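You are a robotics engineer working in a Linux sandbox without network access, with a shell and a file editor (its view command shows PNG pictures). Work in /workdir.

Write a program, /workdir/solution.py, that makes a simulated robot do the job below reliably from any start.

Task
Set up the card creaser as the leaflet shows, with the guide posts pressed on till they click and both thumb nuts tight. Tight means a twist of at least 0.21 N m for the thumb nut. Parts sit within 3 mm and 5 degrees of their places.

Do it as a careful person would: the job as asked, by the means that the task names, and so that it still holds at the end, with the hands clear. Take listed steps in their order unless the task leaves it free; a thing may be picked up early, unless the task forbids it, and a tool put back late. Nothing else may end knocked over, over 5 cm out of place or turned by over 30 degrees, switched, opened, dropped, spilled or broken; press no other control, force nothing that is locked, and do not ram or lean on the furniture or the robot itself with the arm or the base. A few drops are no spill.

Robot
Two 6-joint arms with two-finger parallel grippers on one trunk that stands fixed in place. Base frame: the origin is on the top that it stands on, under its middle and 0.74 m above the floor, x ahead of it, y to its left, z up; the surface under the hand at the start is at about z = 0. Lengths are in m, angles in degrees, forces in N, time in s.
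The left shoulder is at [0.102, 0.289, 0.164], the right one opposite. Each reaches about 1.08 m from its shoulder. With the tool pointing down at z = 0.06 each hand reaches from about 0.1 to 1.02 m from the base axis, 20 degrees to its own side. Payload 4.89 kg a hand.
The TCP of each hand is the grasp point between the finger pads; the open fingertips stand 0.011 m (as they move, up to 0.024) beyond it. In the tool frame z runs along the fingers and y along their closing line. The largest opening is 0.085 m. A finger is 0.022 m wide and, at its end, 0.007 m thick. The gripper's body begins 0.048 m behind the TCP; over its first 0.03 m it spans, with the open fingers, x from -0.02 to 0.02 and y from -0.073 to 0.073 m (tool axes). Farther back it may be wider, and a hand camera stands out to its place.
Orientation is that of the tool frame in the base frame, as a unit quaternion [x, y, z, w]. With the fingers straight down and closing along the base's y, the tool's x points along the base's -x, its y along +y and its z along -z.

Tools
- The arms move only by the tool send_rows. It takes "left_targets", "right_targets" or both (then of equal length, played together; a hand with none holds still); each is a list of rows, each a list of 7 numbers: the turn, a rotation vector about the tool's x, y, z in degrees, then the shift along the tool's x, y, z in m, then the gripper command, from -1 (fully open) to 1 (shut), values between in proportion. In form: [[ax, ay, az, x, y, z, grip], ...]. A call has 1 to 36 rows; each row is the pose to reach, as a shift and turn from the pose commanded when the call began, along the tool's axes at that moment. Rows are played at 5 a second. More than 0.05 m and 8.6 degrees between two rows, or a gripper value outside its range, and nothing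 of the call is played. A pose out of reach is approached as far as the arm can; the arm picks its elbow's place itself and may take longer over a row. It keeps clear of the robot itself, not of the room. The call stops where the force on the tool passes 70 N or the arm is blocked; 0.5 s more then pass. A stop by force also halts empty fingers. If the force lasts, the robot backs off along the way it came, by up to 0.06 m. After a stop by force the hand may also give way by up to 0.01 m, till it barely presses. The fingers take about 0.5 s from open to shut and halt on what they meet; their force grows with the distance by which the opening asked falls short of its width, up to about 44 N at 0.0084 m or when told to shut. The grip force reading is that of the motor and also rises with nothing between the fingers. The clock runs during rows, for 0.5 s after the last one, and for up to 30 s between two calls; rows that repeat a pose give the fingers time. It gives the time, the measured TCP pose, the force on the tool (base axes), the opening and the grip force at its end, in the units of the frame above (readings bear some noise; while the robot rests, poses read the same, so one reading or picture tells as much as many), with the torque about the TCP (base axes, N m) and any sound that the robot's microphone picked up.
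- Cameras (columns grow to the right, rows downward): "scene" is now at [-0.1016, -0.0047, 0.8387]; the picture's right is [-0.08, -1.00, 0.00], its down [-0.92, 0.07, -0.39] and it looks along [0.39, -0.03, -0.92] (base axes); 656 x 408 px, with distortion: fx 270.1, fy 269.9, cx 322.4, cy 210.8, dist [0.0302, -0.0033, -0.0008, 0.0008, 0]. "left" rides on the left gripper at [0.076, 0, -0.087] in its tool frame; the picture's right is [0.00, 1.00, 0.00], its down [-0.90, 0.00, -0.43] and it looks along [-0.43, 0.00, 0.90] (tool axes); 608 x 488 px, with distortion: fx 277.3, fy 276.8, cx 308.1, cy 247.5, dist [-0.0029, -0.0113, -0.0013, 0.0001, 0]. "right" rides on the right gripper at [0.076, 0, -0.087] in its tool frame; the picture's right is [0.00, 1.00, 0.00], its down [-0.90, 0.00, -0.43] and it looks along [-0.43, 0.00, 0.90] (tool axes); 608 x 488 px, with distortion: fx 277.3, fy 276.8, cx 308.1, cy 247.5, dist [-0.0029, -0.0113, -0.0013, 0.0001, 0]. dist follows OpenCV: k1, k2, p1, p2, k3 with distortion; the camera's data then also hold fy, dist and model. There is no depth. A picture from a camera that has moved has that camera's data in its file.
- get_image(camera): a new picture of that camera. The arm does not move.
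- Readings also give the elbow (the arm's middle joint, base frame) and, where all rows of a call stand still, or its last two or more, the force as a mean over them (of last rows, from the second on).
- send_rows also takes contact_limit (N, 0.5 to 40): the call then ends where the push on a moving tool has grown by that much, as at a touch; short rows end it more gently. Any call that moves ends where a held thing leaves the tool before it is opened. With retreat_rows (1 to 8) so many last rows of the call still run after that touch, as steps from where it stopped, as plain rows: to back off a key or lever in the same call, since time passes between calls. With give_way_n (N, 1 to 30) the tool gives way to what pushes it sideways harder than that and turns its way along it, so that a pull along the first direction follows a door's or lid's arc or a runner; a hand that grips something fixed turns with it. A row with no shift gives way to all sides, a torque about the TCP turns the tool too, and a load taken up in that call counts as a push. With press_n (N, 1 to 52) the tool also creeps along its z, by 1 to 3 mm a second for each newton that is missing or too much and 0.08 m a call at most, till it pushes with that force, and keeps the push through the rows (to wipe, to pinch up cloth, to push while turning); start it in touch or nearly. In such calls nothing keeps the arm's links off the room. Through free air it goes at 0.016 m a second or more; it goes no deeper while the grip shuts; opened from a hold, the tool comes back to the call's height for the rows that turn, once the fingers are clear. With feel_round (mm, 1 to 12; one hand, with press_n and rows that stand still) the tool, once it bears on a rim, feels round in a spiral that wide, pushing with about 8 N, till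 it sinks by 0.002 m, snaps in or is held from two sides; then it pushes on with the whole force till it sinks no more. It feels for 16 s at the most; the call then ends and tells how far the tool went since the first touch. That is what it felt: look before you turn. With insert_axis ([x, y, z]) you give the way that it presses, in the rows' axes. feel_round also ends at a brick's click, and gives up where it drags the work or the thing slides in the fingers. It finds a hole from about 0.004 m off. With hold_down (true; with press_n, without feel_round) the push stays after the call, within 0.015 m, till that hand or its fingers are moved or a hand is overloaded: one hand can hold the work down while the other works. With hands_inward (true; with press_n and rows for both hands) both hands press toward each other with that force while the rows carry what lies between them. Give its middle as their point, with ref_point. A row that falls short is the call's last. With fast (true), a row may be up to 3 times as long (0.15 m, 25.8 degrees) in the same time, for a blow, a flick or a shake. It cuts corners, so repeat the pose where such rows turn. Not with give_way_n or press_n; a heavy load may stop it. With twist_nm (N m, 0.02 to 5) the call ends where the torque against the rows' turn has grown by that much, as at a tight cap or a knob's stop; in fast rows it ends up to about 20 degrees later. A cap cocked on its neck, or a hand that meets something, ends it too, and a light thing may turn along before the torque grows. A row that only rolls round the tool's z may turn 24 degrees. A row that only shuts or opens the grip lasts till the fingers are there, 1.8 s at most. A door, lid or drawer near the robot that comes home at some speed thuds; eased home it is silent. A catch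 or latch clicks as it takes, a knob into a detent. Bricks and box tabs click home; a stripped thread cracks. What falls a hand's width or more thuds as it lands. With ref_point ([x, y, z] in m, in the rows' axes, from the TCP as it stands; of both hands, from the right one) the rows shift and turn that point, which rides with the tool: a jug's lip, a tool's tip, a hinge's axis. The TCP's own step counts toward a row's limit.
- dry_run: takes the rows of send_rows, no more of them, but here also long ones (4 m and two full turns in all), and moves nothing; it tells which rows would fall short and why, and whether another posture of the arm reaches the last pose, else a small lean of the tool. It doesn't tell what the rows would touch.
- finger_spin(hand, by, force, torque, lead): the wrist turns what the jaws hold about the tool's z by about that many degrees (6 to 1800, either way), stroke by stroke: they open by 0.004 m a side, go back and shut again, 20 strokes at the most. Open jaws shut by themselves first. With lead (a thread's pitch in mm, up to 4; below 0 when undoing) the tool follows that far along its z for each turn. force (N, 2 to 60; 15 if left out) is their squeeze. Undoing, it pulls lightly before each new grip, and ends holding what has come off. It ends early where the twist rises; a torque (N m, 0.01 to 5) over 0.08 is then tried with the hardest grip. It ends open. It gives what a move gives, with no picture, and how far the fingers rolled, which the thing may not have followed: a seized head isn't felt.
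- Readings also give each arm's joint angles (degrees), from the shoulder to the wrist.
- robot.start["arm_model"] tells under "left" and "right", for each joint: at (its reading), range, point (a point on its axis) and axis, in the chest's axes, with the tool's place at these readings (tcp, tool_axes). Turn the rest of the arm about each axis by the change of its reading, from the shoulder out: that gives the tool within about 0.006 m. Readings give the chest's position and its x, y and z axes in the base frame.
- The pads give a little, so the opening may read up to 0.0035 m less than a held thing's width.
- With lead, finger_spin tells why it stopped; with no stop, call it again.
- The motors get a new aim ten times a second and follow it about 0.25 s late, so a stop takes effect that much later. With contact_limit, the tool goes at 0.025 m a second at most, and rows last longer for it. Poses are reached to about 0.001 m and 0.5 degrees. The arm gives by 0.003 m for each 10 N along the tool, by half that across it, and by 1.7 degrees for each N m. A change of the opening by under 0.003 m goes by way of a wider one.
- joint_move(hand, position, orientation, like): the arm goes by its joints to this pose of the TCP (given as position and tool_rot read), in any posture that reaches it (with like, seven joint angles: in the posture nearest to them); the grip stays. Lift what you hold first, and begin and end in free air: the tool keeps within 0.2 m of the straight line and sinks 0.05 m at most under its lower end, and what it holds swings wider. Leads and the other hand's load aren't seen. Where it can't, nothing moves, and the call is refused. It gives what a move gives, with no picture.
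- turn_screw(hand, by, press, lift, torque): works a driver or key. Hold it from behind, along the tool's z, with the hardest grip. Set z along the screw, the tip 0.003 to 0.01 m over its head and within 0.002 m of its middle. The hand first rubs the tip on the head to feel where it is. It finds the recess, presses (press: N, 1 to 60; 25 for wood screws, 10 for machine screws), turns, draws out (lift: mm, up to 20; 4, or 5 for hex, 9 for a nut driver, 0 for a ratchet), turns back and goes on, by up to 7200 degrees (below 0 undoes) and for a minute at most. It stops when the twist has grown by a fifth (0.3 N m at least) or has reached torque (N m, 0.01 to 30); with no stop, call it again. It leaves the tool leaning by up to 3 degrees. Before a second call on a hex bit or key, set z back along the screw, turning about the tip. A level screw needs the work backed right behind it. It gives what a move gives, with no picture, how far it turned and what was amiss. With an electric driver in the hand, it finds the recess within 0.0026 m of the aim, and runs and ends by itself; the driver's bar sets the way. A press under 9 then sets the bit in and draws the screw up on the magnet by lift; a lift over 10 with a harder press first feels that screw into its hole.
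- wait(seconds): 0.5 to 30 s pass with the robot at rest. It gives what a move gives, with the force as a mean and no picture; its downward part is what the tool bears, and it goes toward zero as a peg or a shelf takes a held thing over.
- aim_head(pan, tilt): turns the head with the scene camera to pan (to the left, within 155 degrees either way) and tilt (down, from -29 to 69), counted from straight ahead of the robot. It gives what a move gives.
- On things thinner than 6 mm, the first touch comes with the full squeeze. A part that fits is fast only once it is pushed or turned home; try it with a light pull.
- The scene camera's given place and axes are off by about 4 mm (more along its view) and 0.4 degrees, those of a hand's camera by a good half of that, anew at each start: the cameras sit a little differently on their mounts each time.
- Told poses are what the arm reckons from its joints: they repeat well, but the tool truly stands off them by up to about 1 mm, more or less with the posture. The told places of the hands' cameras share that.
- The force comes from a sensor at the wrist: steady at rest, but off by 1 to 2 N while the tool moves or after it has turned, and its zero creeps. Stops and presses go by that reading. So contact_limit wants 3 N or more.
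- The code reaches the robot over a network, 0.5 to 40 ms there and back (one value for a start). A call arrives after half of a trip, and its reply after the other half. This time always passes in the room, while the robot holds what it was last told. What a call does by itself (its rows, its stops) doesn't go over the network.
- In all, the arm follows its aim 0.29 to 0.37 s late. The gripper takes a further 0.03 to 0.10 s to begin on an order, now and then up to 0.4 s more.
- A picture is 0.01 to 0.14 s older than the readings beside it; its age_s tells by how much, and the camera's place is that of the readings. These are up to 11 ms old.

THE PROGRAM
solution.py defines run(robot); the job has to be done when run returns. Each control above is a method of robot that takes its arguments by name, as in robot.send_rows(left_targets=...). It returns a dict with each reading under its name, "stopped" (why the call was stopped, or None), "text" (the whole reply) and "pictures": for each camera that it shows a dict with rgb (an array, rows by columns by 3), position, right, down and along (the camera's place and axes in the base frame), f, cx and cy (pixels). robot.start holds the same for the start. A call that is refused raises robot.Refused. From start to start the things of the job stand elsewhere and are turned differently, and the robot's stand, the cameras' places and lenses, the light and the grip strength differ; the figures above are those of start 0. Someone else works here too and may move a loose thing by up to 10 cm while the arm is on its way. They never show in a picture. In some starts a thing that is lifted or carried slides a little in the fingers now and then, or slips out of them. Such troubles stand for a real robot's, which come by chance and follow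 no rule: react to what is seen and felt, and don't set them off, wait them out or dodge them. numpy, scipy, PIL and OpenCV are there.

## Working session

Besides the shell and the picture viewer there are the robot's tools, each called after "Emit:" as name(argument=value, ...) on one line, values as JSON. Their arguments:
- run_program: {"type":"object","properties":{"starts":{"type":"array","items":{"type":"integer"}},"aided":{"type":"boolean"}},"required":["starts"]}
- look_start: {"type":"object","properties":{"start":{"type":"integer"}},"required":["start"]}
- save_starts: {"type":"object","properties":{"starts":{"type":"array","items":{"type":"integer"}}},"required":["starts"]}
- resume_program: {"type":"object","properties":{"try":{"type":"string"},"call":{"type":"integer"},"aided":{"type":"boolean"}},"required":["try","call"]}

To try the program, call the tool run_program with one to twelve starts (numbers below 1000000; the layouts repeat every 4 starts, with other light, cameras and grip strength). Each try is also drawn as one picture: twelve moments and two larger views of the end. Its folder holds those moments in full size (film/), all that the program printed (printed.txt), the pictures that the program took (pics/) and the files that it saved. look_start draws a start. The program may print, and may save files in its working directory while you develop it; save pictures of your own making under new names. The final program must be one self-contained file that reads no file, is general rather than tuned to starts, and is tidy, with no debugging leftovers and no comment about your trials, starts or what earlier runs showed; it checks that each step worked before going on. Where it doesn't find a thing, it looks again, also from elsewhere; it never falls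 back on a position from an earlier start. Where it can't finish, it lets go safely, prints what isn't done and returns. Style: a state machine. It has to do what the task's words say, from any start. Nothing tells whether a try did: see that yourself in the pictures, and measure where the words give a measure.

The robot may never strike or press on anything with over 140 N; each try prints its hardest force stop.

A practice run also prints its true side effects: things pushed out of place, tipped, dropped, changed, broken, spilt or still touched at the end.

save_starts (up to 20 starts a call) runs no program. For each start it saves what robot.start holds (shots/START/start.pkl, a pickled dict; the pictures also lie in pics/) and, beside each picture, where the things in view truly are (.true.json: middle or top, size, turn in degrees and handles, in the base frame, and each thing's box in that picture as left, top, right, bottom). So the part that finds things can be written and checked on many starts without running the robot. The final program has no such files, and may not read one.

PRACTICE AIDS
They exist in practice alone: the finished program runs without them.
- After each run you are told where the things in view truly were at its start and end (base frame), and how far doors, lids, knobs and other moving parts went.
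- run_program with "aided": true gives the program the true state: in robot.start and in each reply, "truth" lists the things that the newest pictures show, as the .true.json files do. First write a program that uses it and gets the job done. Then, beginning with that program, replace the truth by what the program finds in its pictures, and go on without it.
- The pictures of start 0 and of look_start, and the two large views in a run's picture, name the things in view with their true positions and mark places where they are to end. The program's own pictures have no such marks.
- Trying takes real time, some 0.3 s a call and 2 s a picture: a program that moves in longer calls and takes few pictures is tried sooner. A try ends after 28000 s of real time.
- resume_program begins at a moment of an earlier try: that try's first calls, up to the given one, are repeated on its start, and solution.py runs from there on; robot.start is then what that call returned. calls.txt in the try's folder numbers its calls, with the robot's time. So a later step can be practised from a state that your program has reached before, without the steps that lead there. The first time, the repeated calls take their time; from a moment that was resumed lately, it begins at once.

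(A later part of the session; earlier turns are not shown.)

```bash
cd /workdir && cat src/70_job.py
```

```text
# ---------------------------------------------------------------- the job

PALM_ON_STUD = 0.144                    # the lowest that the TCP can go over a shaft
PIN_TOP = 0.026
CLEAR = OVER_ALL + 0.03                 # the height at which an empty hand passes over everything
NUT_PITCH_MM, NUT_RUN = 1.25, 0.008
NUT_TORQUE, PROOF_TORQUE = 0.3, 0.26    # in N m; 0.21 counts as tight
TRIES_PER_STEP = 14


class Job:
    """The state machine: each state does its piece of work and returns the next state."""

    def __init__(self, robot):
        self.robot = robot
        self.arms = [Arm(robot, "right"), Arm(robot, "left")]
        self.table = Table()
        self.todo = leaflet_steps()
        self.unproven = [step for step in self.todo if step.kind is NUT]
        self.rough_plate = self.part = self.grasp = self.held = self.seat = None
        self.tries = 0

    def run(self):
        state = self.locate_plate
        while state:
            try:
                state = state()
            except (Trouble, self.robot.Refused) as trouble:
                print(f"{self.todo[0] if self.todo else 'finishing'}: {trouble}")
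                state = self.after_trouble(state)

    # ------------------------------------------------------------ helpers

    @property
    def step(self):
        return self.todo[0]

    @property
    def hang(self):
        """How far what the hand carries can reach under the TCP."""
        return max(0.03, np.linalg.norm(self.held(self.step.kind.corners())[:, ::2], axis=1).max())

    def again(self, state):
        """Counts a try at the present step, and gives up after too many."""
        self.tries += 1
        return state if self.tries <= TRIES_PER_STEP else self.give_up

    def other(self, arm):
        return self.arms[arm is self.arms[0]]

    def take_over(self, arm, idle_station="parked"):
        """Makes this arm the working one, with the other out of its way."""
        idle = self.other(arm)
        if idle.station is None and arm.station != "tucked":
            idle.stand_by("parked")
        if idle.station != idle_station or arm.station == "tucked":
            self.park_both()
            idle.stand_by(idle_station)
        self.arm, arm.station = arm, None

    def park_both(self):
        for arm in sorted(self.arms, key=lambda arm: arm.station == "tucked"):
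            arm.stand_by("parked")

    def observe(self, view, area):
        kinds = [kind for kind in KINDS if any(step.kind is kind for step in self.todo)]
        return self.table.note(view, self.arm.plate, area, kinds)

    def known(self):
        return [part for part in self.table.loose if part.kind is self.step.kind]

    def look_toward(self, spot, bearings):
        """Looks at a spot of the table from high up, along the first bearing that the arm can take."""
        self.arm.set_opening(FULL_OPENING)
        for bearing in bearings:
            stand = Pose(vec(*spot[:2], 0.25) + turn("z", bearing).apply([0.05, 0, 0]), tool_turn(bearing))
            way = self.arm.route([stand])
            if way:
                self.arm.move(*way)
                self.observe(self.arm.look(), square(spot, 0.22))
                return

    def rank_grasps(self, arm, part, leans):
        """The grasps that leave room round the hand, best first."""
        obstacles = self.table.obstacles(arm.plate, but=part)
        over_it = arm is self.arm and gap(arm.pose.at, part.centre) < 0.03
        ranked = []
        for grasp in grasps_of(part, leans):
            if not arm.may_reach(grasp.tool):
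                continue
            points = grasp.tool(hand_points(grasp.width + FINGER_ROOM))
            room = clearance(points, obstacles)
            roll, yaw = arm.roll(grasp.tool)
            toward_leaflet = max(0, points[points[:, 2] < 0.28, 0].max() - 0.48)
            turning = 0.2 * min(abs(yaw - arm.yaw), 30) if over_it else 0.02 * abs(yaw - self.fitting_yaw(self.step, arm))
            if room > 0.003 and toward_leaflet < 0.09:
                ranked.append((-1000 * min(room, 0.02) + 0.5 * abs(grasp.lean) + 0.1 * max(0, abs(roll) - 120)
                               + 60 * toward_leaflet + turning, grasp))
        return best_first(ranked)

    @staticmethod
    def fitting_yaw(step, arm):
        """The hand works across the shafts, with its camera on the outer side of the one that it fits to."""
        return arm.plate.yaw - 90 * (np.sign(step.seat.at[1]) or arm.side)

    def holds(self):
        return abs(self.arm.opening - self.grasp.width + 0.0008) < 0.003

    def see_held(self):
        """Measures the part in the fingers again; tells whether it is still there."""
        view = self.arm.look()
        if self.holds():
            self.held = find_held(view, self.step.kind, self.held) or self.held
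        return self.holds()

    def sits_well(self):
        """Whether the part is held straight enough to be fitted; a nut has to turn about the tool's axis."""
        swing, aside = abs(swing_of(self.held)), abs(self.held(self.step.kind.middle)[0])
        return swing < 2.5 and aside < 0.0012 if self.step.kind is NUT else swing < 8 and aside < 0.006

    def tool_at(self, level):
        """The tool's pose that puts the held part straight over its seat, with its underside at that level."""
        return self.seat.moved(UP * (level - self.seat.at[2])) * self.held.inv()

    def release_level(self):
        """How low the hand can take the part; on a shaft the palm meets the stud, and the part slides the rest."""
        level = self.seat.at[2]
        return level if self.step.kind in (POST, GUIDE) else level + max(0.0, PALM_ON_STUD - self.tool_at(level).at[2])

    def seats(self):
        """The turns in which the held part may go to its seat, best first."""
        arm, kind = self.arm, self.step.kind
        outer = self.fitting_yaw(self.step, arm)
        swings = np.arange(-15, 15.1, 1.5) if kind is POST else [0]
        seats = [Pose(arm.plate(self.step.seat.at), turn("z", outer + half + swing)) for half in (0, 180) for swing in swings]
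        if kind is not POST:
            return seats
        hand = hand_points(self.grasp.width + LETTING_GO)
        columns = [column for column in self.table.fixed(arm.plate) if column.top > PIN_TOP]
        rooms = [clearance((seat * self.held.inv())(hand), columns) for seat in seats]
        return best_first((-room + 2e-6 * abs(wrap(seat.yaw - outer)), seat) for room, seat in zip(rooms, seats) if room > 0.001)

    def let_go(self):
        self.held = None
        self.arm.open(self.grasp.width + LETTING_GO)

    # ------------------------------------------------------------ states: getting to know the table

    def locate_plate(self):
        self.rough_plate = find_plate(View(self.robot.start["pictures"]["scene"]), WORK_AREA)
        for pan, tilt in ((0, 67), (25, 55), (-25, 55)):
            if not self.rough_plate:
                self.park_both()
                self.robot.aim_head(pan=pan, tilt=tilt)
                self.rough_plate = find_plate(View(self.robot.get_image(camera="scene")["pictures"]["scene"]), WORK_AREA)
        if self.rough_plate:
            return self.calibrate_hands
        print("the base plate is nowhere to be seen")
        return self.give_up

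    def calibrate_hands(self):
        """Each hand looks at the plate from four sides, which also shows the parts round it."""
        arm = next((arm for arm in self.arms[::-1] if arm.plate is None), None)
        if arm is None:
            return self.choose
        self.take_over(arm)
        views = []
        for yaw in (-90, 0, 90, 180):
            arm.travel(self.rough_plate * Pose(UP * 0.235, tool_turn(-arm.side * yaw)), hang=0.02)
            views.append(arm.look())
        found = [plate for plate in (find_plate(view, square(self.rough_plate.at, 0.04)) for view in views) if plate]
        if not found:
            raise Trouble(f"the {arm.name} camera doesn't show the base plate")
        plate, mount = calibrate(views, Pose(np.mean([plate.at for plate in found], axis=0), found[0].rot))
        if min(view.agreement(PLATE, plate)[0] for view in views) < 0.55:
            self.rough_plate = found[0]
            raise Trouble(f"the {arm.name} camera's views of the base plate don't agree")
        arm.plate, arm.mount, self.rough_plate = plate, mount, plate
        for view in views:
            self.observe(view, WORK_AREA)
        self.look_toward(plate.at + vec(0.03, 0.2 * arm.side, 0), [arm.side * bearing for bearing in (90, 45, 0)])
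        return self.calibrate_hands

    def search_near(self):
        """Looks for the part round the place where it was last."""
        last, yaw = self.part.centre, self.arm.yaw
        self.table.forget(self.part)
        self.arm.rise(CLEAR)
        for swing in (0, 120, -120):
            self.look_toward(last, [yaw + swing, yaw + 1.5 * swing + 30])
            if any(gap(part.centre, last) < 0.15 for part in self.known()):
                return self.choose
        return self.search_table if self.step.kind in self.table.fallen else self.choose

    def search_table(self):
        """Looks all over the table, till it shows a part of the kind that wasn't known."""
        count, middle = len(self.known()), self.arm.plate.at
        side = np.sign(self.step.seat.at[1]) or self.arm.side
        spots = [vec(x, y, 0) for x, y in product((0.38, 0.13), (-0.28, -0.08, 0.16, 0.34))]
        for spot in sorted(spots, key=lambda spot: (side * spot[1] < 0, -spot[0], abs(spot[1]))):
            near = min(self.arms, key=lambda arm: gap(arm.base, spot))
            crossing = gap(near.base, spot) < 0.25
            self.take_over(self.other(near) if crossing else near, "tucked" if crossing else "parked")
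            self.look_toward(spot + 0.25 * (middle - spot), heading(spot - middle) + vec(0, 45, -45, 90, -90, 180))
            if len(self.known()) > count:
                break
        if self.known():
            return self.choose
        if self.step.kind not in self.table.fallen:
            self.table.fallen.add(self.step.kind)
            return self.search_table
        print(f"no {self.step.kind.name} is to be seen")
        return self.give_up

    # ------------------------------------------------------------ states: fetching a part

    def choose(self):
        if not self.todo:
            return self.prove_tight
        if not self.known():
            return self.again(self.search_table)
        side = np.sign(self.step.seat.at[1])
        self.part = max(self.known(), key=lambda part: side * part.centre[1] + 4 * min(part.score - part.kind.sure, 0.12))
        return self.again(self.approach)

    def approach(self):
        """Brings a hand over the part: the near one, else the far one, with the fingers leaning if need be."""
        near = min(self.arms, key=lambda arm: gap(arm.base, self.part.centre))
        far, leaning = self.other(near), (15, -15, 30, -30)
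        options = [(near, RIGHTING), (far, RIGHTING)] if self.part.pose.tilt > 45 else []
        for arm, leans in options + [(near, (0,)), (far, (0,)), (far, leaning), (near, leaning)]:
            for self.grasp in self.rank_grasps(arm, self.part, leans)[:16]:
                self.take_over(arm, "parked" if arm is near else "tucked")
                way = arm.route([hover_over(self.grasp.tool), self.grasp.tool])
                if way:
                    arm.set_opening(self.grasp.width + FINGER_ROOM)
                    arm.move(*way[:-1])
                    return self.aim
        self.table.forget(self.part)
        raise Trouble("no hand can get at it")

    def aim(self):
        """Looks at the part from close over it, since it may have been moved."""
        kind, last = self.part.kind, self.part.centre
        view = self.arm.look()
        seen = [part for part in self.observe(view, square(last, 0.13)) if part.kind is kind and gap(part.centre, last) < 0.01]
        seen = seen or find_parts(view, [kind], square(last, 0.008), self.table.fallen, strictness=0.4)
        if not seen:
            return self.search_near
        self.part = seen[0]
        self.table.remember(self.part)
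        for grasp in self.rank_grasps(self.arm, self.part, [self.grasp.lean])[:1]:
            shift, swing = self.arm.off(hover_over(grasp.tool))
            if shift < 0.015 and swing < 10 and self.arm.can_follow([hover_over(grasp.tool), grasp.tool]):
                self.grasp = grasp
                return self.pick
        return self.again(self.approach)

    def pick(self):
        """Comes down round the part, and closes if it is still there."""
        arm, kind = self.arm, self.step.kind
        arm.set_opening(self.grasp.width + FINGER_ROOM)
        arm.move(hover_over(self.grasp.tool))
        arrived = arm.lower(self.grasp.tool)
        view = arm.look()
        self.table.mask_creaser(view, arm.plate)
        pose = fit_resting(view, kind, self.part.pose)
        shift = pose(kind.middle) - self.part.centre
        if not arrived or view.agreement(kind.model, pose)[0] < 0.6 * kind.sure or np.linalg.norm(shift) > 0.004:
            return self.search_near
        tool = self.grasp.tool.moved(shift)
        if np.linalg.norm(shift) > 0.0006:
            arm.lower(tool)
        arm.open(0)
        if not self.holds():
            print(f"{self.step}: the fingers didn't close on it")
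            arm.open(self.grasp.width + FINGER_ROOM)
            return self.search_near
        offset = arm.pose.inv()((tool * self.grasp.held).at) - self.grasp.held.at
        self.held = self.grasp.held.moved(offset * [1, 0, 1])
        self.table.forget(self.part)
        return self.carry

    def carry(self):
        """Takes the part over its seat and measures how it sits in the fingers there."""
        if not self.sits_well():
            return self.set_down
        for self.seat in self.seats()[:8]:
            way = self.arm.route([self.tool_at(OVER_ALL), self.tool_at(self.release_level())], self.hang)
            if way:
                self.arm.move(*way[:-1])
                if not self.see_held():
                    return self.lost
                return self.fit_part if self.sits_well() else self.set_down
        return self.set_down

    def placings(self):
        """Poses of the tool that rest the held part on a free spot: upright if the hand can lean so far, else lying."""
        arm, kind = self.arm, self.step.kind
        swing = swing_of(self.held)
        lean = swing if abs(swing) < 55 else swing - 90 * np.sign(swing)
        obstacles, hand = self.table.obstacles(arm.plate), hand_points(self.grasp.width + LETTING_GO)
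        for spot in self.table.free_spots(arm.plate, arm.pose.at, self.arms)[:12]:
            near = min(self.arms, key=lambda each: gap(each.base, spot))
            for turned in (0, 45, -45, 90, -90, 135, -135, 180):
                part = Sighting(kind, kind.resting(tool_turn(arm.yaw + turned, lean) * self.held.rot).moved(spot), 1.0, 0.3)
                tool = part.pose * self.held.inv()
                points = np.vstack([tool(hand), part.pose(kind.corners())])
                if (clearance(points, obstacles) > 0.01 and points[points[:, 2] < 0.28, 0].max() < 0.5
                        and self.rank_grasps(near, part, (0,) if lean == swing else RIGHTING)):
                    yield tool, part

    def set_down(self):
        """Puts the held part down, to take it afresh."""
        for tool, part in self.placings():
            way = self.arm.route([tool.moved(UP * 0.02), tool], self.hang)
            if way:
                self.arm.move(*way[:-1])
                if not self.holds():
                    return self.lost
                self.arm.lower(tool.moved(-UP * 0.004), 0.003, 4)
                self.let_go()
                self.table.remember(part)
                self.arm.move(hover_over(self.arm.commanded))
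                return self.choose
        print(f"{self.step}: there is no free spot to put it down")
        return self.give_up

    def lost(self):
        """The part has left the fingers: it may have slid into its seat, or it lies somewhere, any way up."""
        print(f"{self.step}: it slipped out of the fingers")
        kind = self.step.kind
        self.held = None
        self.table.fallen.add(kind)
        if kind not in (POST, NUT) and gap(self.arm.pose.at, self.arm.plate(self.step.seat.at)) < 0.01:
            return self.check
        self.part = Sighting(kind, Pose((self.part.centre + self.arm.pose.at) / 2), 0.0)
        return self.search_near

    # ------------------------------------------------------------ states: fitting a part

    def fit_part(self):
        """Lowers the part onto its pins, shaft or stud, and feels for the way in where it catches."""
        arm, kind = self.arm, self.step.kind
        entry = PIN_TOP if kind in (POST, GUIDE) else STUD_TOP if kind in (BAR, NUT) else SHOULDER
        goal = STUD_TOP - 0.004 if kind is NUT else self.release_level()
        bottom = self.tool_at(goal if goal > self.seat.at[2] and kind is not NUT else goal - 0.003)

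        def short_by():
            return (arm.pose * self.held).at[2] - goal

        def stuck():
            return self.holds() and ("snap" not in arm.heard if kind is POST else short_by() > 0.002)

        arm.heard = ""
        arm.move(self.tool_at(OVER_ALL))
        if arm.lower(self.tool_at(entry + 0.006)):
            arm.lower(bottom, 0.004 if entry == SHOULDER else 0.002, 4)
        if (arm.pose * self.held).at[2] > max(entry, STUD_TOP * (entry == SHOULDER)) + 0.01:
            return self.draw_back if self.holds() else self.lost
        if stuck() and entry != SHOULDER:
            arm.press({POST: 16, NUT: 6}.get(kind, 10), 7)
        for width in (3,) if entry == PIN_TOP else (3, 5):
            if stuck() and short_by() > 0.002:
                arm.press({POST: 20, NUT: 8}.get(kind, 10), 3, feel_round=width)
            if stuck() and entry == SHOULDER:
                arm.lower(arm.commanded.moved(UP * (bottom.at[2] - arm.commanded.at[2])), limit=6)
        for force in (22, 35):
            if stuck() and kind is POST and short_by() < 0.004:
                arm.press(force, 6)
        if not self.holds():
            return self.lost
        if stuck():
            return self.draw_back
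        if kind is NUT:
            return self.tighten
        self.let_go()
        return self.check

    def draw_back(self):
        print(f"{self.step}: it didn't go on, trying again")
        self.arm.rise(self.tool_at(OVER_ALL).at[2])
        return self.again(self.carry if self.tries % 2 else self.set_down)

    def tighten(self):
        """Screws the nut down till the twist rises; one that binds high up, or doesn't take, comes off again."""
        arm = self.arm
        arm.press(6, 3)
        held, self.held, top = self.held, None, arm.pose.at[2]
        for _ in range(5):
            stopped = arm.spin(900, NUT_PITCH_MM, torque=NUT_TORQUE)
            if stopped or top - arm.pose.at[2] > NUT_RUN + 0.003:
                break
        if "torque asked for" in stopped and top - arm.pose.at[2] > NUT_RUN - 0.003:
            return self.check
        for _ in range(5):
            if arm.pose.at[2] < top + 0.001 and "come off" in arm.spin(-900, NUT_PITCH_MM, torque=2 * NUT_TORQUE):
                break
        arm.open(0)
        self.held = held
        return self.draw_back if self.holds() else self.lost

    def check(self):
        """Looks at the part from beside the creaser, from up to three places: it has to be in its seat."""
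        arm = self.arm
        arm.rise(CLEAR)
        arm.set_opening(FULL_OPENING)
        seat, start = arm.plate * self.step.seat, arm.commanded
        for aside in (vec(0.05, 0, 0), vec(0.07, 0.05, 0), vec(0.03, -0.05, 0)):
            way = arm.route([start * Pose(aside)])
            if way:
                arm.move(*way)
            if is_seated(arm.look(), self.step.kind, seat):
                print(f"{self.step}: done")
                self.table.done.append(self.todo.pop(0))
                self.part, self.tries = None, 0
                return self.choose
        print(f"{self.step}: it isn't in its seat")
        self.table.fallen.add(self.step.kind)
        return self.again(self.search_near)

    def prove_tight(self):
        """With both nuts on, takes hold of each again and measures the twist that it stands."""
        if not self.unproven:
            return self.finish
        arm, step, width = self.arm, self.unproven[-1], NUT.size[0]
        at = arm.plate(step.seat.at) + UP * (NUT.grip + fingertip(width))
        for yaw in self.fitting_yaw(step, arm) + vec(0, 180):
            tool = Pose(at, tool_turn(yaw))
            way = arm.route([raised(tool, CLEAR), tool, Pose(at, tool_turn(yaw - 20))])
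            if way:
                arm.set_opening(width + 0.01)
                arm.move(*way[:-2])
                arm.lower(tool)
                if arm.stands_twist(width, PROOF_TORQUE):
                    print(f"{step}: it stands a twist of {PROOF_TORQUE} N m")
                    self.unproven.pop()
                else:
                    arm.spin(720, NUT_PITCH_MM, torque=NUT_TORQUE)
                arm.open(width + 0.01)
                arm.rise(CLEAR)
                break
        return self.again(self.prove_tight) if self.unproven else self.finish

    # ------------------------------------------------------------ states: ending

    def after_trouble(self, failed):
        if failed in (self.give_up, self.finish):
            return self.finish if failed == self.give_up else None
        if self.held is not None:
            return self.again(self.set_down if self.holds() else self.lost)
        if failed in (self.check, self.tighten):
            return self.again(self.check)
        return self.again(self.choose if all(arm.plate for arm in self.arms) else self.calibrate_hands)

    def give_up(self):
        """Puts back what the hand still holds, where it was taken from."""
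        if self.held is not None and self.holds():
            self.arm.travel(hover_over(self.grasp.tool), self.hang)
            self.arm.lower(self.grasp.tool)
            self.let_go()
        return self.finish

    def finish(self):
        left = [str(step) for step in self.todo] or [f"tightening the {step}" for step in self.unproven]
        print("not done: " + ", ".join(left) if left else "the card creaser is set up")
        self.park_both()
        return None


def run(robot):
    Job(robot).run()
```

```bash
cd /workdir && cat src/50_arm.py src/60_table.py src/65_grasp.py
```

```text
# ---------------------------------------------------------------- the arms

OVER_ALL = 0.215                        # what is carried passes at this height, over the finished creaser
ROW_SHIFT, ROW_TURN = 0.045, 8.0


class Trouble(Exception):
    """Something didn't go as planned."""


def raised(pose, height):
    return Pose(vec(*pose.at[:2], max(pose.at[2], height)), pose.rot)


class Arm:
    OFFSET = 0.134                      # of the arm's plane from its base axis, toward the other arm
    NEAREST = 0.265                     # the wrist comes no nearer to the base axis

    def __init__(self, robot, name):
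        self.robot, self.name = robot, name
        self.side = 1 if name == "left" else -1
        self.base = vec(0.06, 0.42 * self.side, 0)
        self.mount, self.plate = CAMERA_MOUNT, None
        self.grip, self.station, self.heard = -1.0, None, ""
        self.read(robot.start)
        self.commanded = self.pose

    def read(self, reply):
        self.reply = reply
        self.pose = Pose(np.array(reply[self.name + "_position"], float), Rot.from_quat(reply[self.name + "_tool_rot"]))
        self.opening = float(reply[self.name + "_grip_width"])
        self.heard += "".join(line for line in reply.get("text", "").splitlines() if line.startswith("heard"))
        return reply

    def wrist_reach(self, pose):
        return gap(pose(-0.27 * UP), self.base)

    def roll(self, pose):
        """The last joint's angle from the middle of its range, and the tool's yaw counted to match."""
        out = pose(-0.27 * UP) - self.base
        facing = heading(out) + self.side * np.degrees(np.arcsin(min(1, self.OFFSET / self.wrist_reach(pose))))
        roll = wrap(heading(pose.rot.apply([0, 1, 0])) - 90 - facing)
        return roll, facing + roll

    @property
    def yaw(self):
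        return self.roll(self.pose)[1]

    def may_reach(self, pose):
        return self.wrist_reach(pose) > self.NEAREST and abs(self.roll(pose)[0]) < 166

    def path(self, goals, shift=ROW_SHIFT, angle=ROW_TURN):
        """Poses in even steps through the goals; the hand turns the way round that its last joint allows."""
        poses = []
        for a, b in zip([self.commanded] + goals, goals):
            yaw_a, yaw_b = self.roll(a)[1], self.roll(b)[1]
            if abs(self.roll(a)[0]) > 166 and abs(wrap(yaw_b - yaw_a)) < 45:
                yaw_a = yaw_b - wrap(yaw_b - yaw_a)
            lean_a, lean_b = turn("z", -yaw_a) * a.rot, turn("z", -yaw_b) * b.rot
            tip = (lean_a.inv() * lean_b).as_rotvec()
            sweep = abs(yaw_b - yaw_a) + np.degrees(np.linalg.norm(tip))
            count = int(max(np.linalg.norm(b.at - a.at) / shift, sweep / angle)) + 1
            poses += [Pose(a.at + t * (b.at - a.at), turn("z", yaw_a + t * (yaw_b - yaw_a)) * lean_a * Rot.from_rotvec(t * tip))
                      for t in np.arange(1, count + 1) / count]
        return poses

    def rows(self, poses):
        """The poses as rows; their rotation vectors run on past a half turn without a jump."""
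        rows, last = [], np.zeros(3)
        for step in (self.commanded.inv() * pose for pose in poses):
            spin = np.degrees(step.rot.as_rotvec())
            last = min(spin, spin * (1 - 360 / max(np.linalg.norm(spin), 1e-9)),
                       key=lambda option: np.linalg.norm(option - last) + 1e3 * (np.linalg.norm(option) > 355))
            rows.append([*last.tolist(), *step.at.tolist(), self.grip])
        return {self.name + "_targets": rows}

    def track(self, goal):
        """Keeps up with the commanded pose, which rows count from; small misses are the joints' play."""
        miss = np.r_[self.pose.at - goal.at, (self.pose.rot * goal.rot.inv()).as_rotvec()]
        self.commanded = goal.nudged(miss * np.where(np.abs(miss) > np.repeat([0.001, 0.012], 3), 1.0, 0.25))

    def play(self, poses, **options):
        for first in range(0, len(poses), 36):
            chunk = poses[first:first + 36]
            self.read(self.robot.send_rows(**self.rows(chunk), **options))
            self.track(chunk[-1])
            if self.reply["stopped"]:
                break
        return self.reply

    def off(self, goal):
        return np.linalg.norm(goal.at - self.pose.at), np.degrees((goal.rot * self.pose.rot.inv()).magnitude())

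    def move(self, *goals):
        """Moves through free air."""
        stopped = self.play(self.path(list(goals)))["stopped"]
        if not stopped and not within(self.off(goals[-1]), ((0, 0.003), (0, 2))):
            self.wait()
            self.track(goals[-1])
            stopped = self.play(self.path([goals[-1]]))["stopped"]
        if stopped or not within(self.off(goals[-1]), ((0, 0.006), (0, 3))):
            raise Trouble(f"the {self.name} hand didn't get where it was sent: {stopped or 'it fell short'}")

    def lower(self, goal, shift=0.005, limit=5):
        """Goes toward the goal till something is touched; tells whether it got there."""
        for _ in range(2):
            start = self.pose.at[2]
            self.play(self.path([goal], shift), contact_limit=limit)
            if not self.reply["stopped"] or self.off(goal)[0] < 0.001 or start - self.pose.at[2] < 0.001:
                break
        return self.pose.at[2] < goal.at[2] + 0.0015

    def press(self, force, rows=5, **options):
        down = self.pose.rot.inv().apply(-UP).tolist()
        return self.play([self.commanded] * rows, press_n=force, insert_axis=down, **options)

    def spin(self, by, pitch_mm, **options):
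        """Turns what is between the fingers, stroke by stroke, along its thread; tells why that stopped early."""
        reply = self.read(self.robot.finger_spin(hand=self.name, by=by, lead=float(np.sign(by)) * pitch_mm, **options))
        self.commanded = self.pose
        self.set_opening(self.opening)
        return reply["stopped"] or ""

    def stands_twist(self, width, torque):
        """Grips a thing of that width and turns it slowly clockwise; tells whether it held against the torque."""
        unloaded = self.wait()[self.name + "_ft_torque"][2]
        taken_up = self.open(0)[self.name + "_ft_torque"][2] - unloaded
        if abs(self.opening - width) > 0.003:
            return False
        turned = Pose(self.commanded.at, turn("z", -20) * self.commanded.rot)
        stopped = self.play(self.path([turned], angle=1), twist_nm=max(torque - taken_up, 0.03))["stopped"]
        return "torque grew" in (stopped or "")

    def set_opening(self, opening):
        self.grip = float(np.clip(1 - 2 * opening / FULL_OPENING, -1, 1))

    def open(self, opening):
        """Opens the fingers that far; 0 grips."""
        self.set_opening(opening)
        return self.play([self.commanded] * 3)

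    def wait(self):
        return self.read(self.robot.wait(seconds=0.5))

    def look(self):
        self.wait()
        picture = self.robot.get_image(camera=self.name)["pictures"][self.name]
        return View(picture, self.pose.at, self.mount, self.opening)

    def rise(self, height):
        if self.commanded.at[2] < height - 0.005:
            self.move(raised(self.commanded, height))

    def route(self, goals, hang=0.03):
        """A way to the goals, over everything on the table, that the arm can follow; else None."""
        height = OVER_ALL + hang
        start, end = raised(self.commanded, height), raised(goals[0], height)
        middle = self.plate.at if self.plate else vec(0.3, 0, 0)
        ways = [[start, end], [start, Pose(vec(middle[0] + 0.06, middle[1], height), end.rot), end]]
        if gap(self.pose.at, goals[0].at) < 0.01 and self.off(goals[0])[1] < 3:
            ways = [[]]
        for way in ways:
            if all(map(self.may_reach, way[1:] + goals)) and self.can_follow(way + goals):
                return way + goals
        return None

    def can_follow(self, goals):
        poses = self.path(goals, 0.12, 30)
        try:
            return "every row is in reach" in self.robot.dry_run(**self.rows(poses))["text"]
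        except self.robot.Refused:
            return False

    def travel(self, goal, hang=0.03):
        way = self.route([goal], hang)
        if way is None:
            raise Trouble(f"the {self.name} arm finds no way to where it is needed")
        self.move(*way)

    def outpost(self, outward, reach, height):
        """A pose of the empty hand by the arm's own heading (outward is away from the other arm)."""
        facing = turn("z", self.side * outward)
        return Pose(self.base + facing.apply([reach, -self.side * self.OFFSET, height]), tool_turn(self.side * outward))

    def stand_by(self, station):
        """Gets out of the way: "parked" at its own side, or "tucked" high up to free the table near its base."""
        parked = self.outpost(20, 0.34, 0.38)
        tuck = [self.outpost(20, 0.3, 0.68)] + [self.outpost(outward, 0.24, 0.7) for outward in (0, -20, -45)]
        if self.station == "tucked" and station != "tucked":
            self.move(*tuck[::-1], parked)
        elif self.station is None:
            self.move(*(self.route([parked]) or [raised(self.commanded, parked.at[2]), parked]))
        if station == "tucked" and self.station != "tucked":
            self.move(*tuck)
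        self.station = station


# ---------------------------------------------------------------- what stands where

WORK_AREA = [(-0.02, 0.58), (-0.48, 0.52)]
ROBOT_FEET = [pillar((0, 0), 0.05, 0.06), pillar((0.06, 0.42), 0.078, 0.1), pillar((0.06, -0.42), 0.078, 0.1)]


def column_of(kind, pose):
    corners = pose(kind.corners())
    top = corners[:, 2].max()
    if kind.round and abs(pose.tilt - 90) > 80:
        return pillar(pose.at, kind.size[0] / 2, top)
    middle, sides, angle = cv2.minAreaRect(np.float32(corners[:, :2]))
    return Column(Pose(vec(*middle, 0), turn("z", angle)), tuple(np.divide(sides, 2)), 0.0, top)


class Table:
    """The loose parts as last seen, and the steps that are done."""

    def __init__(self):
        self.loose, self.done = [], []
        self.fallen = set()             # kinds of which a part may have fallen over

    def fixed(self, plate):
        return (ROBOT_FEET + [Column(plate, (PLATE_HALF, PLATE_HALF), 0.0, 0.026)]
                + [pillar(plate(vec(0, y, 0)), SHAFT_RADIUS, STUD_TOP) for y in (SHAFT_Y, -SHAFT_Y)]
                + [column_of(step.kind, plate * step.seat) for step in self.done])

    def obstacles(self, plate, but=None):
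        return self.fixed(plate) + [column_of(part.kind, part.pose) for part in self.loose
                                    if but is None or gap(part.centre, but.centre) > 0.012]

    def mask_creaser(self, view, plate):
        view.cover(plate(np.array([(*xy, z) for xy in rectangle(PLATE_HALF, PLATE_HALF) for z in (0, PLATE_TOP)])))
        for y in (SHAFT_Y, -SHAFT_Y):
            view.cover(plate(np.array([(dx, y + dy, z) for dx, dy in rectangle(0.008, 0.008) for z in (0, STUD_TOP)])))
        for step in self.done:
            view.cover((plate * step.seat)(step.kind.corners()))

    def note(self, view, plate, area, kinds):
        """Brings the loose parts in the area up to date from a view, and gives those that it shows."""
        self.mask_creaser(view, plate)
        fixed = self.fixed(plate)
        seen = [part for part in find_parts(view, kinds, area, self.fallen) if clearance(part.centre[None], fixed) > 0.006]
        for old in list(self.loose):
            rivals = [new for new in seen if gap(new.centre, old.centre) < 0.4 * (new.kind.size[1] + old.kind.size[1])]
            if any(new.range > old.range + 0.1 and (new.kind is not old.kind or gap(new.centre, old.centre) < 0.004)
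                   for new in rivals):
                seen = [new for new in seen if new not in rivals]
            elif rivals or self.is_gone(view, old, seen):
                self.loose.remove(old)
        self.loose += seen
        return seen

    @staticmethod
    def is_gone(view, part, seen):
        again = judge(view, part.kind, part.pose)
        return (again.range < max(0.3, part.range) and view.agreement(part.kind.model, part.pose)[1] > 0.85
                and again.score < 0.7 * part.kind.sure and not any(overlap(view, part, other) for other in seen))

    def forget(self, part):
        self.loose = [other for other in self.loose if gap(other.centre, part.centre) > 0.012]

    def remember(self, part):
        self.forget(part)
        self.loose.append(part)

    def free_spots(self, plate, near, arms):
        """Spots of the table that have room round them and that both arms reach, best first."""
        obstacles = self.obstacles(plate)
        spots = [vec(x, y, 0) for x, y in product(np.arange(0.12, 0.43, 0.03), np.arange(-0.2, 0.3, 0.03))
                 if min(gap((x, y), arm.base) for arm in arms) > 0.3]
        return sorted(spots, key=lambda spot: 0.1 * gap(spot, near) - min(clearance(spot[None], obstacles), 0.08))


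# ---------------------------------------------------------------- grasps

PAD_BITE = 0.006                        # the point that is gripped lies this far up from the fingertips
FINGER_ROOM = 0.016                     # the fingers come down this much wider than the part
LETTING_GO = 0.008                      # and open this much wider to leave it
RIGHTING = (45, -45)                    # a part taken at one of these leans and put down at the other is turned by 90


@dataclass
class Grasp:
    tool: Pose
    held: Pose                          # the part in the tool frame
    width: float
    lean: float


def swing_of(held):
    """The lean of the tool at which the held part is upright."""
    up = held.rot.apply(UP)
    return wrap(np.degrees(np.arctan2(up[0], up[2])) + 180)


def grasps_of(part, leans):
    """Grasps that close across the part's upright axis, as deep as the table allows."""
    kind, pose = part.kind, part.pose
    lying, on_head = 45 < pose.tilt < 135, pose.tilt >= 135
    facing = heading(pose.rot.apply(UP)) if lying else pose.yaw
    spins = kind.round and not lying
    level = kind.height - kind.grip - PAD_BITE if on_head else kind.grip + PAD_BITE
    bite = pose(UP * level)
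    depth_below = min(bite[2], level if lying else kind.size[1] / 2 if on_head else 1.0)
    for yaw, lean in product(range(-180, 180, 15) if spins else (facing, facing + 180), leans):
        rot = tool_turn(yaw, lean)
        width = kind.size[1] if kind.round else np.ptp(pose(kind.corners()) @ rot.apply([0, 1, 0]))
        sine, cosine = abs(np.sin(np.radians(lean))), np.cos(np.radians(lean))
        depth = min(PAD_BITE, (depth_below - 0.0015 - 0.011 * sine) / cosine)
        tool = Pose(bite - rot.apply(UP * (fingertip(width) - depth)), rot)
        square_on = pose if lying or not (spins or yaw != facing) else Pose(pose.at, turn("z", yaw - pose.yaw) * pose.rot)
        grasp = Grasp(tool, tool.inv() * square_on, width, lean)
        if lean not in RIGHTING or abs(swing_of(grasp.held)) < pose.tilt:
            yield grasp


def hover_over(tool):
    return raised(tool, max(0.115, tool.at[2] + 0.05))
```

```bash
cd /workdir && cat src/10_shapes.py src/20_things.py
```

```text
"""Sets up the card creaser: posts, card guide, spacers, wheels, bridge bar and thumb nuts.

Things are found by fitting edge models to the pictures of the hand cameras, which are calibrated
on the base plate. Lengths are in metres and angles in degrees.
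"""
from dataclasses import dataclass, field
from functools import lru_cache
from itertools import combinations, product

import cv2
import numpy as np
from scipy.ndimage import maximum_filter
from scipy.spatial.transform import Rotation as Rot

UP = np.array([0.0, 0.0, 1.0])


# ---------------------------------------------------------------- geometry

def vec(*values):
    return np.array(values, float)


def turn(axis, angle):
    return Rot.from_euler(axis, angle, degrees=True)


def wrap(angle, period=360.0):
    return (angle + period / 2) % period - period / 2


def heading(direction):
    return float(np.degrees(np.arctan2(direction[1], direction[0])))


def gap(a, b):
    """Distance between two points as seen from above."""
    return float(np.hypot(a[0] - b[0], a[1] - b[1]))


def best_first(costed):
    return [item for _, item in sorted(costed, key=lambda entry: entry[0])]


@dataclass
class Pose:
    at: np.ndarray
    rot: Rot = field(default_factory=Rot.identity)

    def __call__(self, points):
        return self.rot.apply(points) + self.at

    def __mul__(self, other):
        return Pose(self(other.at), self.rot * other.rot)

    def inv(self):
        return Pose(-self.rot.inv().apply(self.at), self.rot.inv())

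    def moved(self, shift):
        return Pose(self.at + shift, self.rot)

    def nudged(self, step):
        """Shifted by step[:3] and turned about its own origin by the rotation vector step[3:]."""
        return Pose(self.at + step[:3], Rot.from_rotvec(step[3:]) * self.rot)

    @property
    def yaw(self):
        return heading(self.rot.apply([1, 0, 0]))

    @property
    def tilt(self):
        return float(np.degrees(np.arccos(np.clip(self.rot.apply(UP)[2], -1, 1))))


# ---------------------------------------------------------------- edge models
# An edge is an array of rows [point (3), tangent (3), weight]; edges(eye) gives those seen from eye.

EDGE_STEP = 0.0025


def line_edge(start, end, weight):
    length = np.linalg.norm(end - start)
    count = int(round(length / EDGE_STEP)) - 1
    if count < 1:
        return np.zeros((0, 7))
    points = start + np.outer(np.arange(1, count + 1) / (count + 1), end - start)
    return np.c_[points, np.tile([*(end - start) / length, weight], (count, 1))]


def arc_edge(centre, radius, weight, middle=0.0, half=np.pi):
    count = int(2 * half * max(radius, 0.006) / EDGE_STEP)
    a = middle + half * ((2 * np.arange(count) + 1) / max(count, 1) - 1)
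    c, s, o = np.cos(a), np.sin(a), np.zeros(count)
    return np.c_[centre + radius * np.c_[c, s, o], -s, c, o, o + weight]


@dataclass
class Cylinder:
    radius: float
    low: float
    high: float
    bores: tuple = (0.0, 0.0)
    xy: tuple = (0.0, 0.0)
    weights: tuple = (1.0, 0.7, 0.4)    # the face in view, the flanks, the rim of the other face

    def edges(self, eye):
        face, flank, rim = self.weights
        middle = np.radians(heading(eye[:2] - self.xy))
        half = np.arccos(min(1.0, self.radius / max(gap(eye, self.xy), 1e-9)))
        found = []
        for z, bore, seen in zip((self.low, self.high), self.bores, (eye[2] < self.low, eye[2] > self.high)):
            centre = vec(*self.xy, z)
            if seen:
                found += [arc_edge(centre, r, face) for r in (self.radius, bore) if r]
            else:
                found.append(arc_edge(centre, self.radius, rim, middle, half))
        for a in (middle - half, middle + half) if half > 0.5 else ():
            xy = self.xy + self.radius * vec(np.cos(a), np.sin(a))
            found.append(line_edge(vec(*xy, self.low), vec(*xy, self.high), flank))
        return np.vstack(found)


@dataclass
class Prism:
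    corners: list                       # convex, counterclockwise
    low: float
    high: float
    holes: tuple = ()                   # (x, y, radius)
    weights: tuple = (1.0, 0.4, 0.3)    # the face in view, the upright edges, the rim of the other face

    def edges(self, eye):
        face, flank, rim = self.weights
        starts = np.array(self.corners, float)
        ends = np.roll(starts, -1, axis=0)
        facing = ((eye[:2] - starts) * (ends - starts)[:, ::-1] * [1, -1]).sum(1) > 0
        found = []
        for z, seen in ((self.low, eye[2] < self.low), (self.high, eye[2] > self.high)):
            found += [line_edge(vec(*a, z), vec(*b, z), face if seen else rim)
                      for a, b, front in zip(starts, ends, facing) if seen or front]
            found += [arc_edge(vec(x, y, z), r, face) for x, y, r in self.holes if seen]
        found += [line_edge(vec(*a, self.low), vec(*a, self.high), flank)
                  for a, front in zip(starts, facing | np.roll(facing, 1)) if front]
        return np.vstack(found)


def rectangle(x, y):
    return [(x, -y), (x, y), (-x, y), (-x, -y)]


BY_SHADE, BY_COLOUR = vec(1.0, 0.25, 0.3), vec(0.45, 1.0, 0.7)


@dataclass
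class Model:
    solids: list
    gains: np.ndarray                   # how much brightness, red-green and yellow-blue count for its edges

    def edges(self, eye):
        found = np.vstack([solid.edges(eye) for solid in self.solids])
        return found[found[:, 6] > 0]


# ---------------------------------------------------------------- the gripper

FULL_OPENING = 0.0852


def fingertip(opening):
    """How far the fingertips stand beyond the TCP; they swing on links."""
    return 0.0235 - 0.0572 * (1 - np.sqrt(1 - ((opening / 2 - 0.007) / 0.0572) ** 2))


def slab(x, *profile):
    """Corners of a convex body in the tool frame: a profile of (y, z) points drawn out between two x."""
    return np.array([(xi, y, z) for xi in x for y, z in profile])


def finger_blocks(opening):
    y, z = opening / 2, fingertip(opening)
    side = [slab((-0.011, 0.011), (y, z), (y + 0.007, z), (y + 0.013, z - 0.022), (y + 0.013, z - 0.038), (y, z - 0.038)),
            slab((-0.0137, 0.0137), (y + 0.007, z - 0.038), (y + 0.018, z - 0.036), (y + 0.036, z - 0.05),
                 (0.073, -0.075), (0.06, -0.09), (0.02, -0.09)),
            slab((-0.02, 0.02), (y + 0.001, z - 0.043), (y + 0.013, z - 0.038), (0.02, -0.085), (0.006, -0.085))]
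    palm = slab((-0.02, 0.014), (-0.04, -0.052), (0.04, -0.052), (0.04, -0.09), (-0.04, -0.09))
    return side + [block * [1, -1, 1] for block in side] + [palm]


@lru_cache(maxsize=32)
def hand_points(opening):
    """Points all over the hand, with its camera and the wrist behind it, in the tool frame."""
    boxes = [((-0.038, 0.038), 0.038, -0.084, -0.16), ((-0.054, -0.03), 0.017, -0.083, -0.122),
             ((0.038, 0.098), 0.014, -0.083, -0.118), ((-0.05, 0.05), 0.05, -0.17, -0.32)]
    blocks = finger_blocks(opening) + [slab(x, (-y, near), (y, near), (y, far), (-y, far)) for x, y, near, far in boxes]
    return np.vstack([np.linspace(a, b, int(np.linalg.norm(b - a) / 0.007) + 2)
                      for block in blocks for a, b in combinations(block, 2)])


def tool_turn(yaw, lean=0.0):
    """Fingers down; at yaw 0 they close along y, with the camera on the robot's side. lean lowers the camera."""
    return turn("z", yaw) * turn("y", 180 - lean)


@dataclass
class Column:
    """An obstacle: a rectangle with rounded corners that reaches from the table up to top."""
    place: Pose
    half: tuple
    radius: float
    top: float

    def distance(self, points):
        outside = np.maximum(np.abs(self.place.inv()(points)[:, :2]) - self.half, 0)
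        return float(np.maximum(np.linalg.norm(outside, axis=1) - self.radius, points[:, 2] - self.top).min())


def pillar(xy, radius, top):
    return Column(Pose(vec(*xy[:2], 0)), (0, 0), radius, top)


def clearance(points, columns):
    middle, extent = points.mean(0), np.ptp(points[:, :2], axis=0).max()
    near = [c for c in columns if gap(c.place.at, middle) < extent + max(c.half) + c.radius + 0.1]
    return min([column.distance(points) for column in near], default=1.0)


# ---------------------------------------------------------------- the creaser and its parts
# The plate's frame has its origin on the table and y toward the amber dot.

PLATE_HALF, PLATE_TOP = 0.08, 0.014
SHAFT_Y, SHAFT_RADIUS, SHOULDER, STUD_TOP = 0.0255, 0.008, 0.165, 0.191
DOT_Y = 0.064
PLATE = Model([Prism(rectangle(PLATE_HALF, PLATE_HALF), 0, PLATE_TOP, ((0, DOT_Y, 0.007), (0, -DOT_Y, 0.007)), (0.5, 0, 0))]
              + [Cylinder(0.006, PLATE_TOP, 0.02, xy=xy, weights=(1, 0, 0)) for xy in rectangle(0.0659, 0.0659)], BY_COLOUR)
SHAFTS = Model([Cylinder(radius, low, high, xy=(0, y), weights=(1, 0.6, 0)) for y in (SHAFT_Y, -SHAFT_Y)
                for radius, low, high in ((SHAFT_RADIUS, 0.11, 0.1643), (0.004, 0.175, 0.1895))], BY_COLOUR)


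@dataclass(eq=False)
class Kind:
    """A kind of part. It stands on z = 0 of its own frame, with its length along x."""
    name: str
    model: Model
    size: tuple
    grip: float                         # height of the fingertips over its underside
    hue: tuple                          # bounds on red-green and yellow-blue, each over brightness
    shade: tuple = (0.0, 9.0)           # bounds on its brightness over the table's
    bore: float = 0.0
    sure: float = 0.78                  # the agreement of edges at which it counts as seen
    underside: Model = None             # what shows on top when it stands on its head; None if both ends are alike

    @property
    def round(self):
        return self.size[0] == self.size[1]

    @property
    def height(self):
        return self.size[2]

    @property
    def middle(self):
        return UP * self.height / 2

    def skin(self):
        """Points just inside the material, to read its colour at."""
        if self.round:
            ring = arc_edge(np.zeros(3), (self.size[0] / 2 + self.bore) / 2, 1)[:, :2]
        else:
            ring = np.array(list(product((-0.42, -0.3, 0.3, 0.42), (-0.25, 0.25)))) * self.size[:2]
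        return np.array([(*xy, z * self.height) for xy in ring for z in (0.05, 0.95)])

    def corners(self):
        """Points whose hull holds the part."""
        ring = arc_edge(np.zeros(3), self.size[0] / 2, 1)[:, :2] if self.round else rectangle(*np.divide(self.size[:2], 2))
        return np.array([(*xy, z) for xy in ring for z in (0, self.height)])

    def resting(self, rot):
        """The pose in which it rests on the table, turned by rot, with its middle over the origin."""
        return Pose(vec(*-rot.apply(self.middle)[:2], -rot.apply(self.corners())[:, 2].min()), rot)

    def postures(self, fallen):
        """How it may rest, each with the yaws that look different."""
        found = [(Rot.identity(), [0] if self.round else range(0, 180, 6))]
        if fallen:
            found += [(turn(axis, 90), range(0, 360 if self.underside else 180, 8)) for axis in ("y" if self.round else "yx")]
        return [(self.resting(rot), yaws) for rot, yaws in found]

    def flipped(self, pose):
        return pose * Pose(UP * self.height, turn("x", 180))


def rings(radius, *places):
    return Model([Cylinder(radius, 0, 0, xy=xy, weights=(1, 0, 0)) for xy in places], BY_SHADE)


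def spacer(name, height, grip, hue):
    model = Model([Cylinder(0.014, 0, height, (0.0085, 0.0085))], BY_COLOUR)
    return Kind(name, model, (0.028, 0.028, height), grip, hue, bore=0.0085)


NEUTRAL = ((-0.12, 0.12), (-0.3, 0.3))
GREEN = ((-0.9, -0.17), (-0.35, 0.35))
GUIDE_JAW = [(0.028, -0.012), (0.028, 0.012), (0.007, 0.012), (0.001, 0.002), (0.001, -0.002), (0.007, -0.012)]

RED = spacer("red spacer", 0.037, 0.024, ((0.45, 3.0), (0.0, 1.5)))
BLUE = spacer("blue spacer", 0.068, 0.048, ((-0.9, -0.1), (-2.0, -0.35)))
YELLOW = spacer("yellow spacer", 0.018, 0.002, ((-0.1, 0.2), (0.3, 1.0)))
RIDGED = Kind("ridged wheel", Model([Cylinder(0.023, 0, 0.014, (0.009, 0.009), weights=(1, 0, 0)),
                                     Cylinder(0.025, 0.0065, 0.0075, weights=(0, 0, 0.3))], BY_COLOUR),
              (0.05, 0.05, 0.014), 0.002, ((0.05, 0.6), (0.5, 1.5)), bore=0.009, sure=0.62)
GROOVED = Kind("grooved wheel", Model([Cylinder(0.0247, 0, 0.014, (0.0092, 0.0092))], BY_SHADE),
               (0.05, 0.05, 0.014), 0.002, NEUTRAL, (0.0, 0.75), bore=0.009, sure=0.72)
POST = Kind("guide post", Model([Cylinder(0.0098, 0, 0.047, weights=(1, 1, 0.5))], BY_SHADE),
            (0.02, 0.02, 0.048), 0.022, NEUTRAL, (0.9, 1.9), sure=0.54, underside=rings(0.004, (0, 0)))
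NUT = Kind("thumb nut", Model([Cylinder(0.0145, 0.005, 0.017, (0, 0.0045))], BY_SHADE),
           (0.03, 0.03, 0.017), 0.004, NEUTRAL, (0.3, 2.2), bore=0.0045, sure=0.58, underside=rings(0.009, (0, 0)))
GUIDE = Kind("card guide", Model([Prism([(s * x, s * y) for x, y in GUIDE_JAW], 0, 0.045, weights=(1, 0.3, 0.2))
                                  for s in (1, -1)], BY_SHADE), (0.056, 0.024, 0.045), 0.019, NEUTRAL, (0.9, 9.0),
             sure=0.5, underside=rings(0.004, (0.016, 0), (-0.016, 0)))
BAR = Kind("bridge bar", Model([Prism(rectangle(0.05, 0.014), 0, 0.012, ((SHAFT_Y, 0, 0.0046), (-SHAFT_Y, 0, 0.0046)))],
                               BY_COLOUR), (0.1, 0.028, 0.012), 0.0015, GREEN)
KINDS = (POST, GUIDE, RED, RIDGED, GROOVED, BLUE, YELLOW, BAR, NUT)


@dataclass
class Step:
    kind: Kind
    seat: Pose                          # where the part belongs, in the plate's frame

    def __str__(self):
        y = self.seat.at[1]
        return self.kind.name + ("" if y == 0 else " on the amber side" if y > 0 else " on the black side")


def leaflet_steps():
    """The order of the leaflet. Within a pair, the side last worked on comes first."""
    across = turn("z", -90)
    steps = [Step(POST, Pose(vec(0.056, side * 0.0106, PLATE_TOP))) for side in (-1, 1)]
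    steps.append(Step(GUIDE, Pose(vec(-0.056, 0, PLATE_TOP), across)))
    level, order = PLATE_TOP, 1
    for pair in ((RED, RED), (RIDGED, GROOVED), (BLUE, BLUE), (RIDGED, GROOVED), (YELLOW, YELLOW)):
        steps += [Step(kind, Pose(vec(0, y, level))) for kind, y in zip(pair, (SHAFT_Y, -SHAFT_Y))][::order]
        level, order = level + pair[0].height, -order
    steps.append(Step(BAR, Pose(vec(0, 0, SHOULDER), across)))
    return steps + [Step(NUT, Pose(vec(0, y, SHOULDER + BAR.height))) for y in (SHAFT_Y, -SHAFT_Y)]
```

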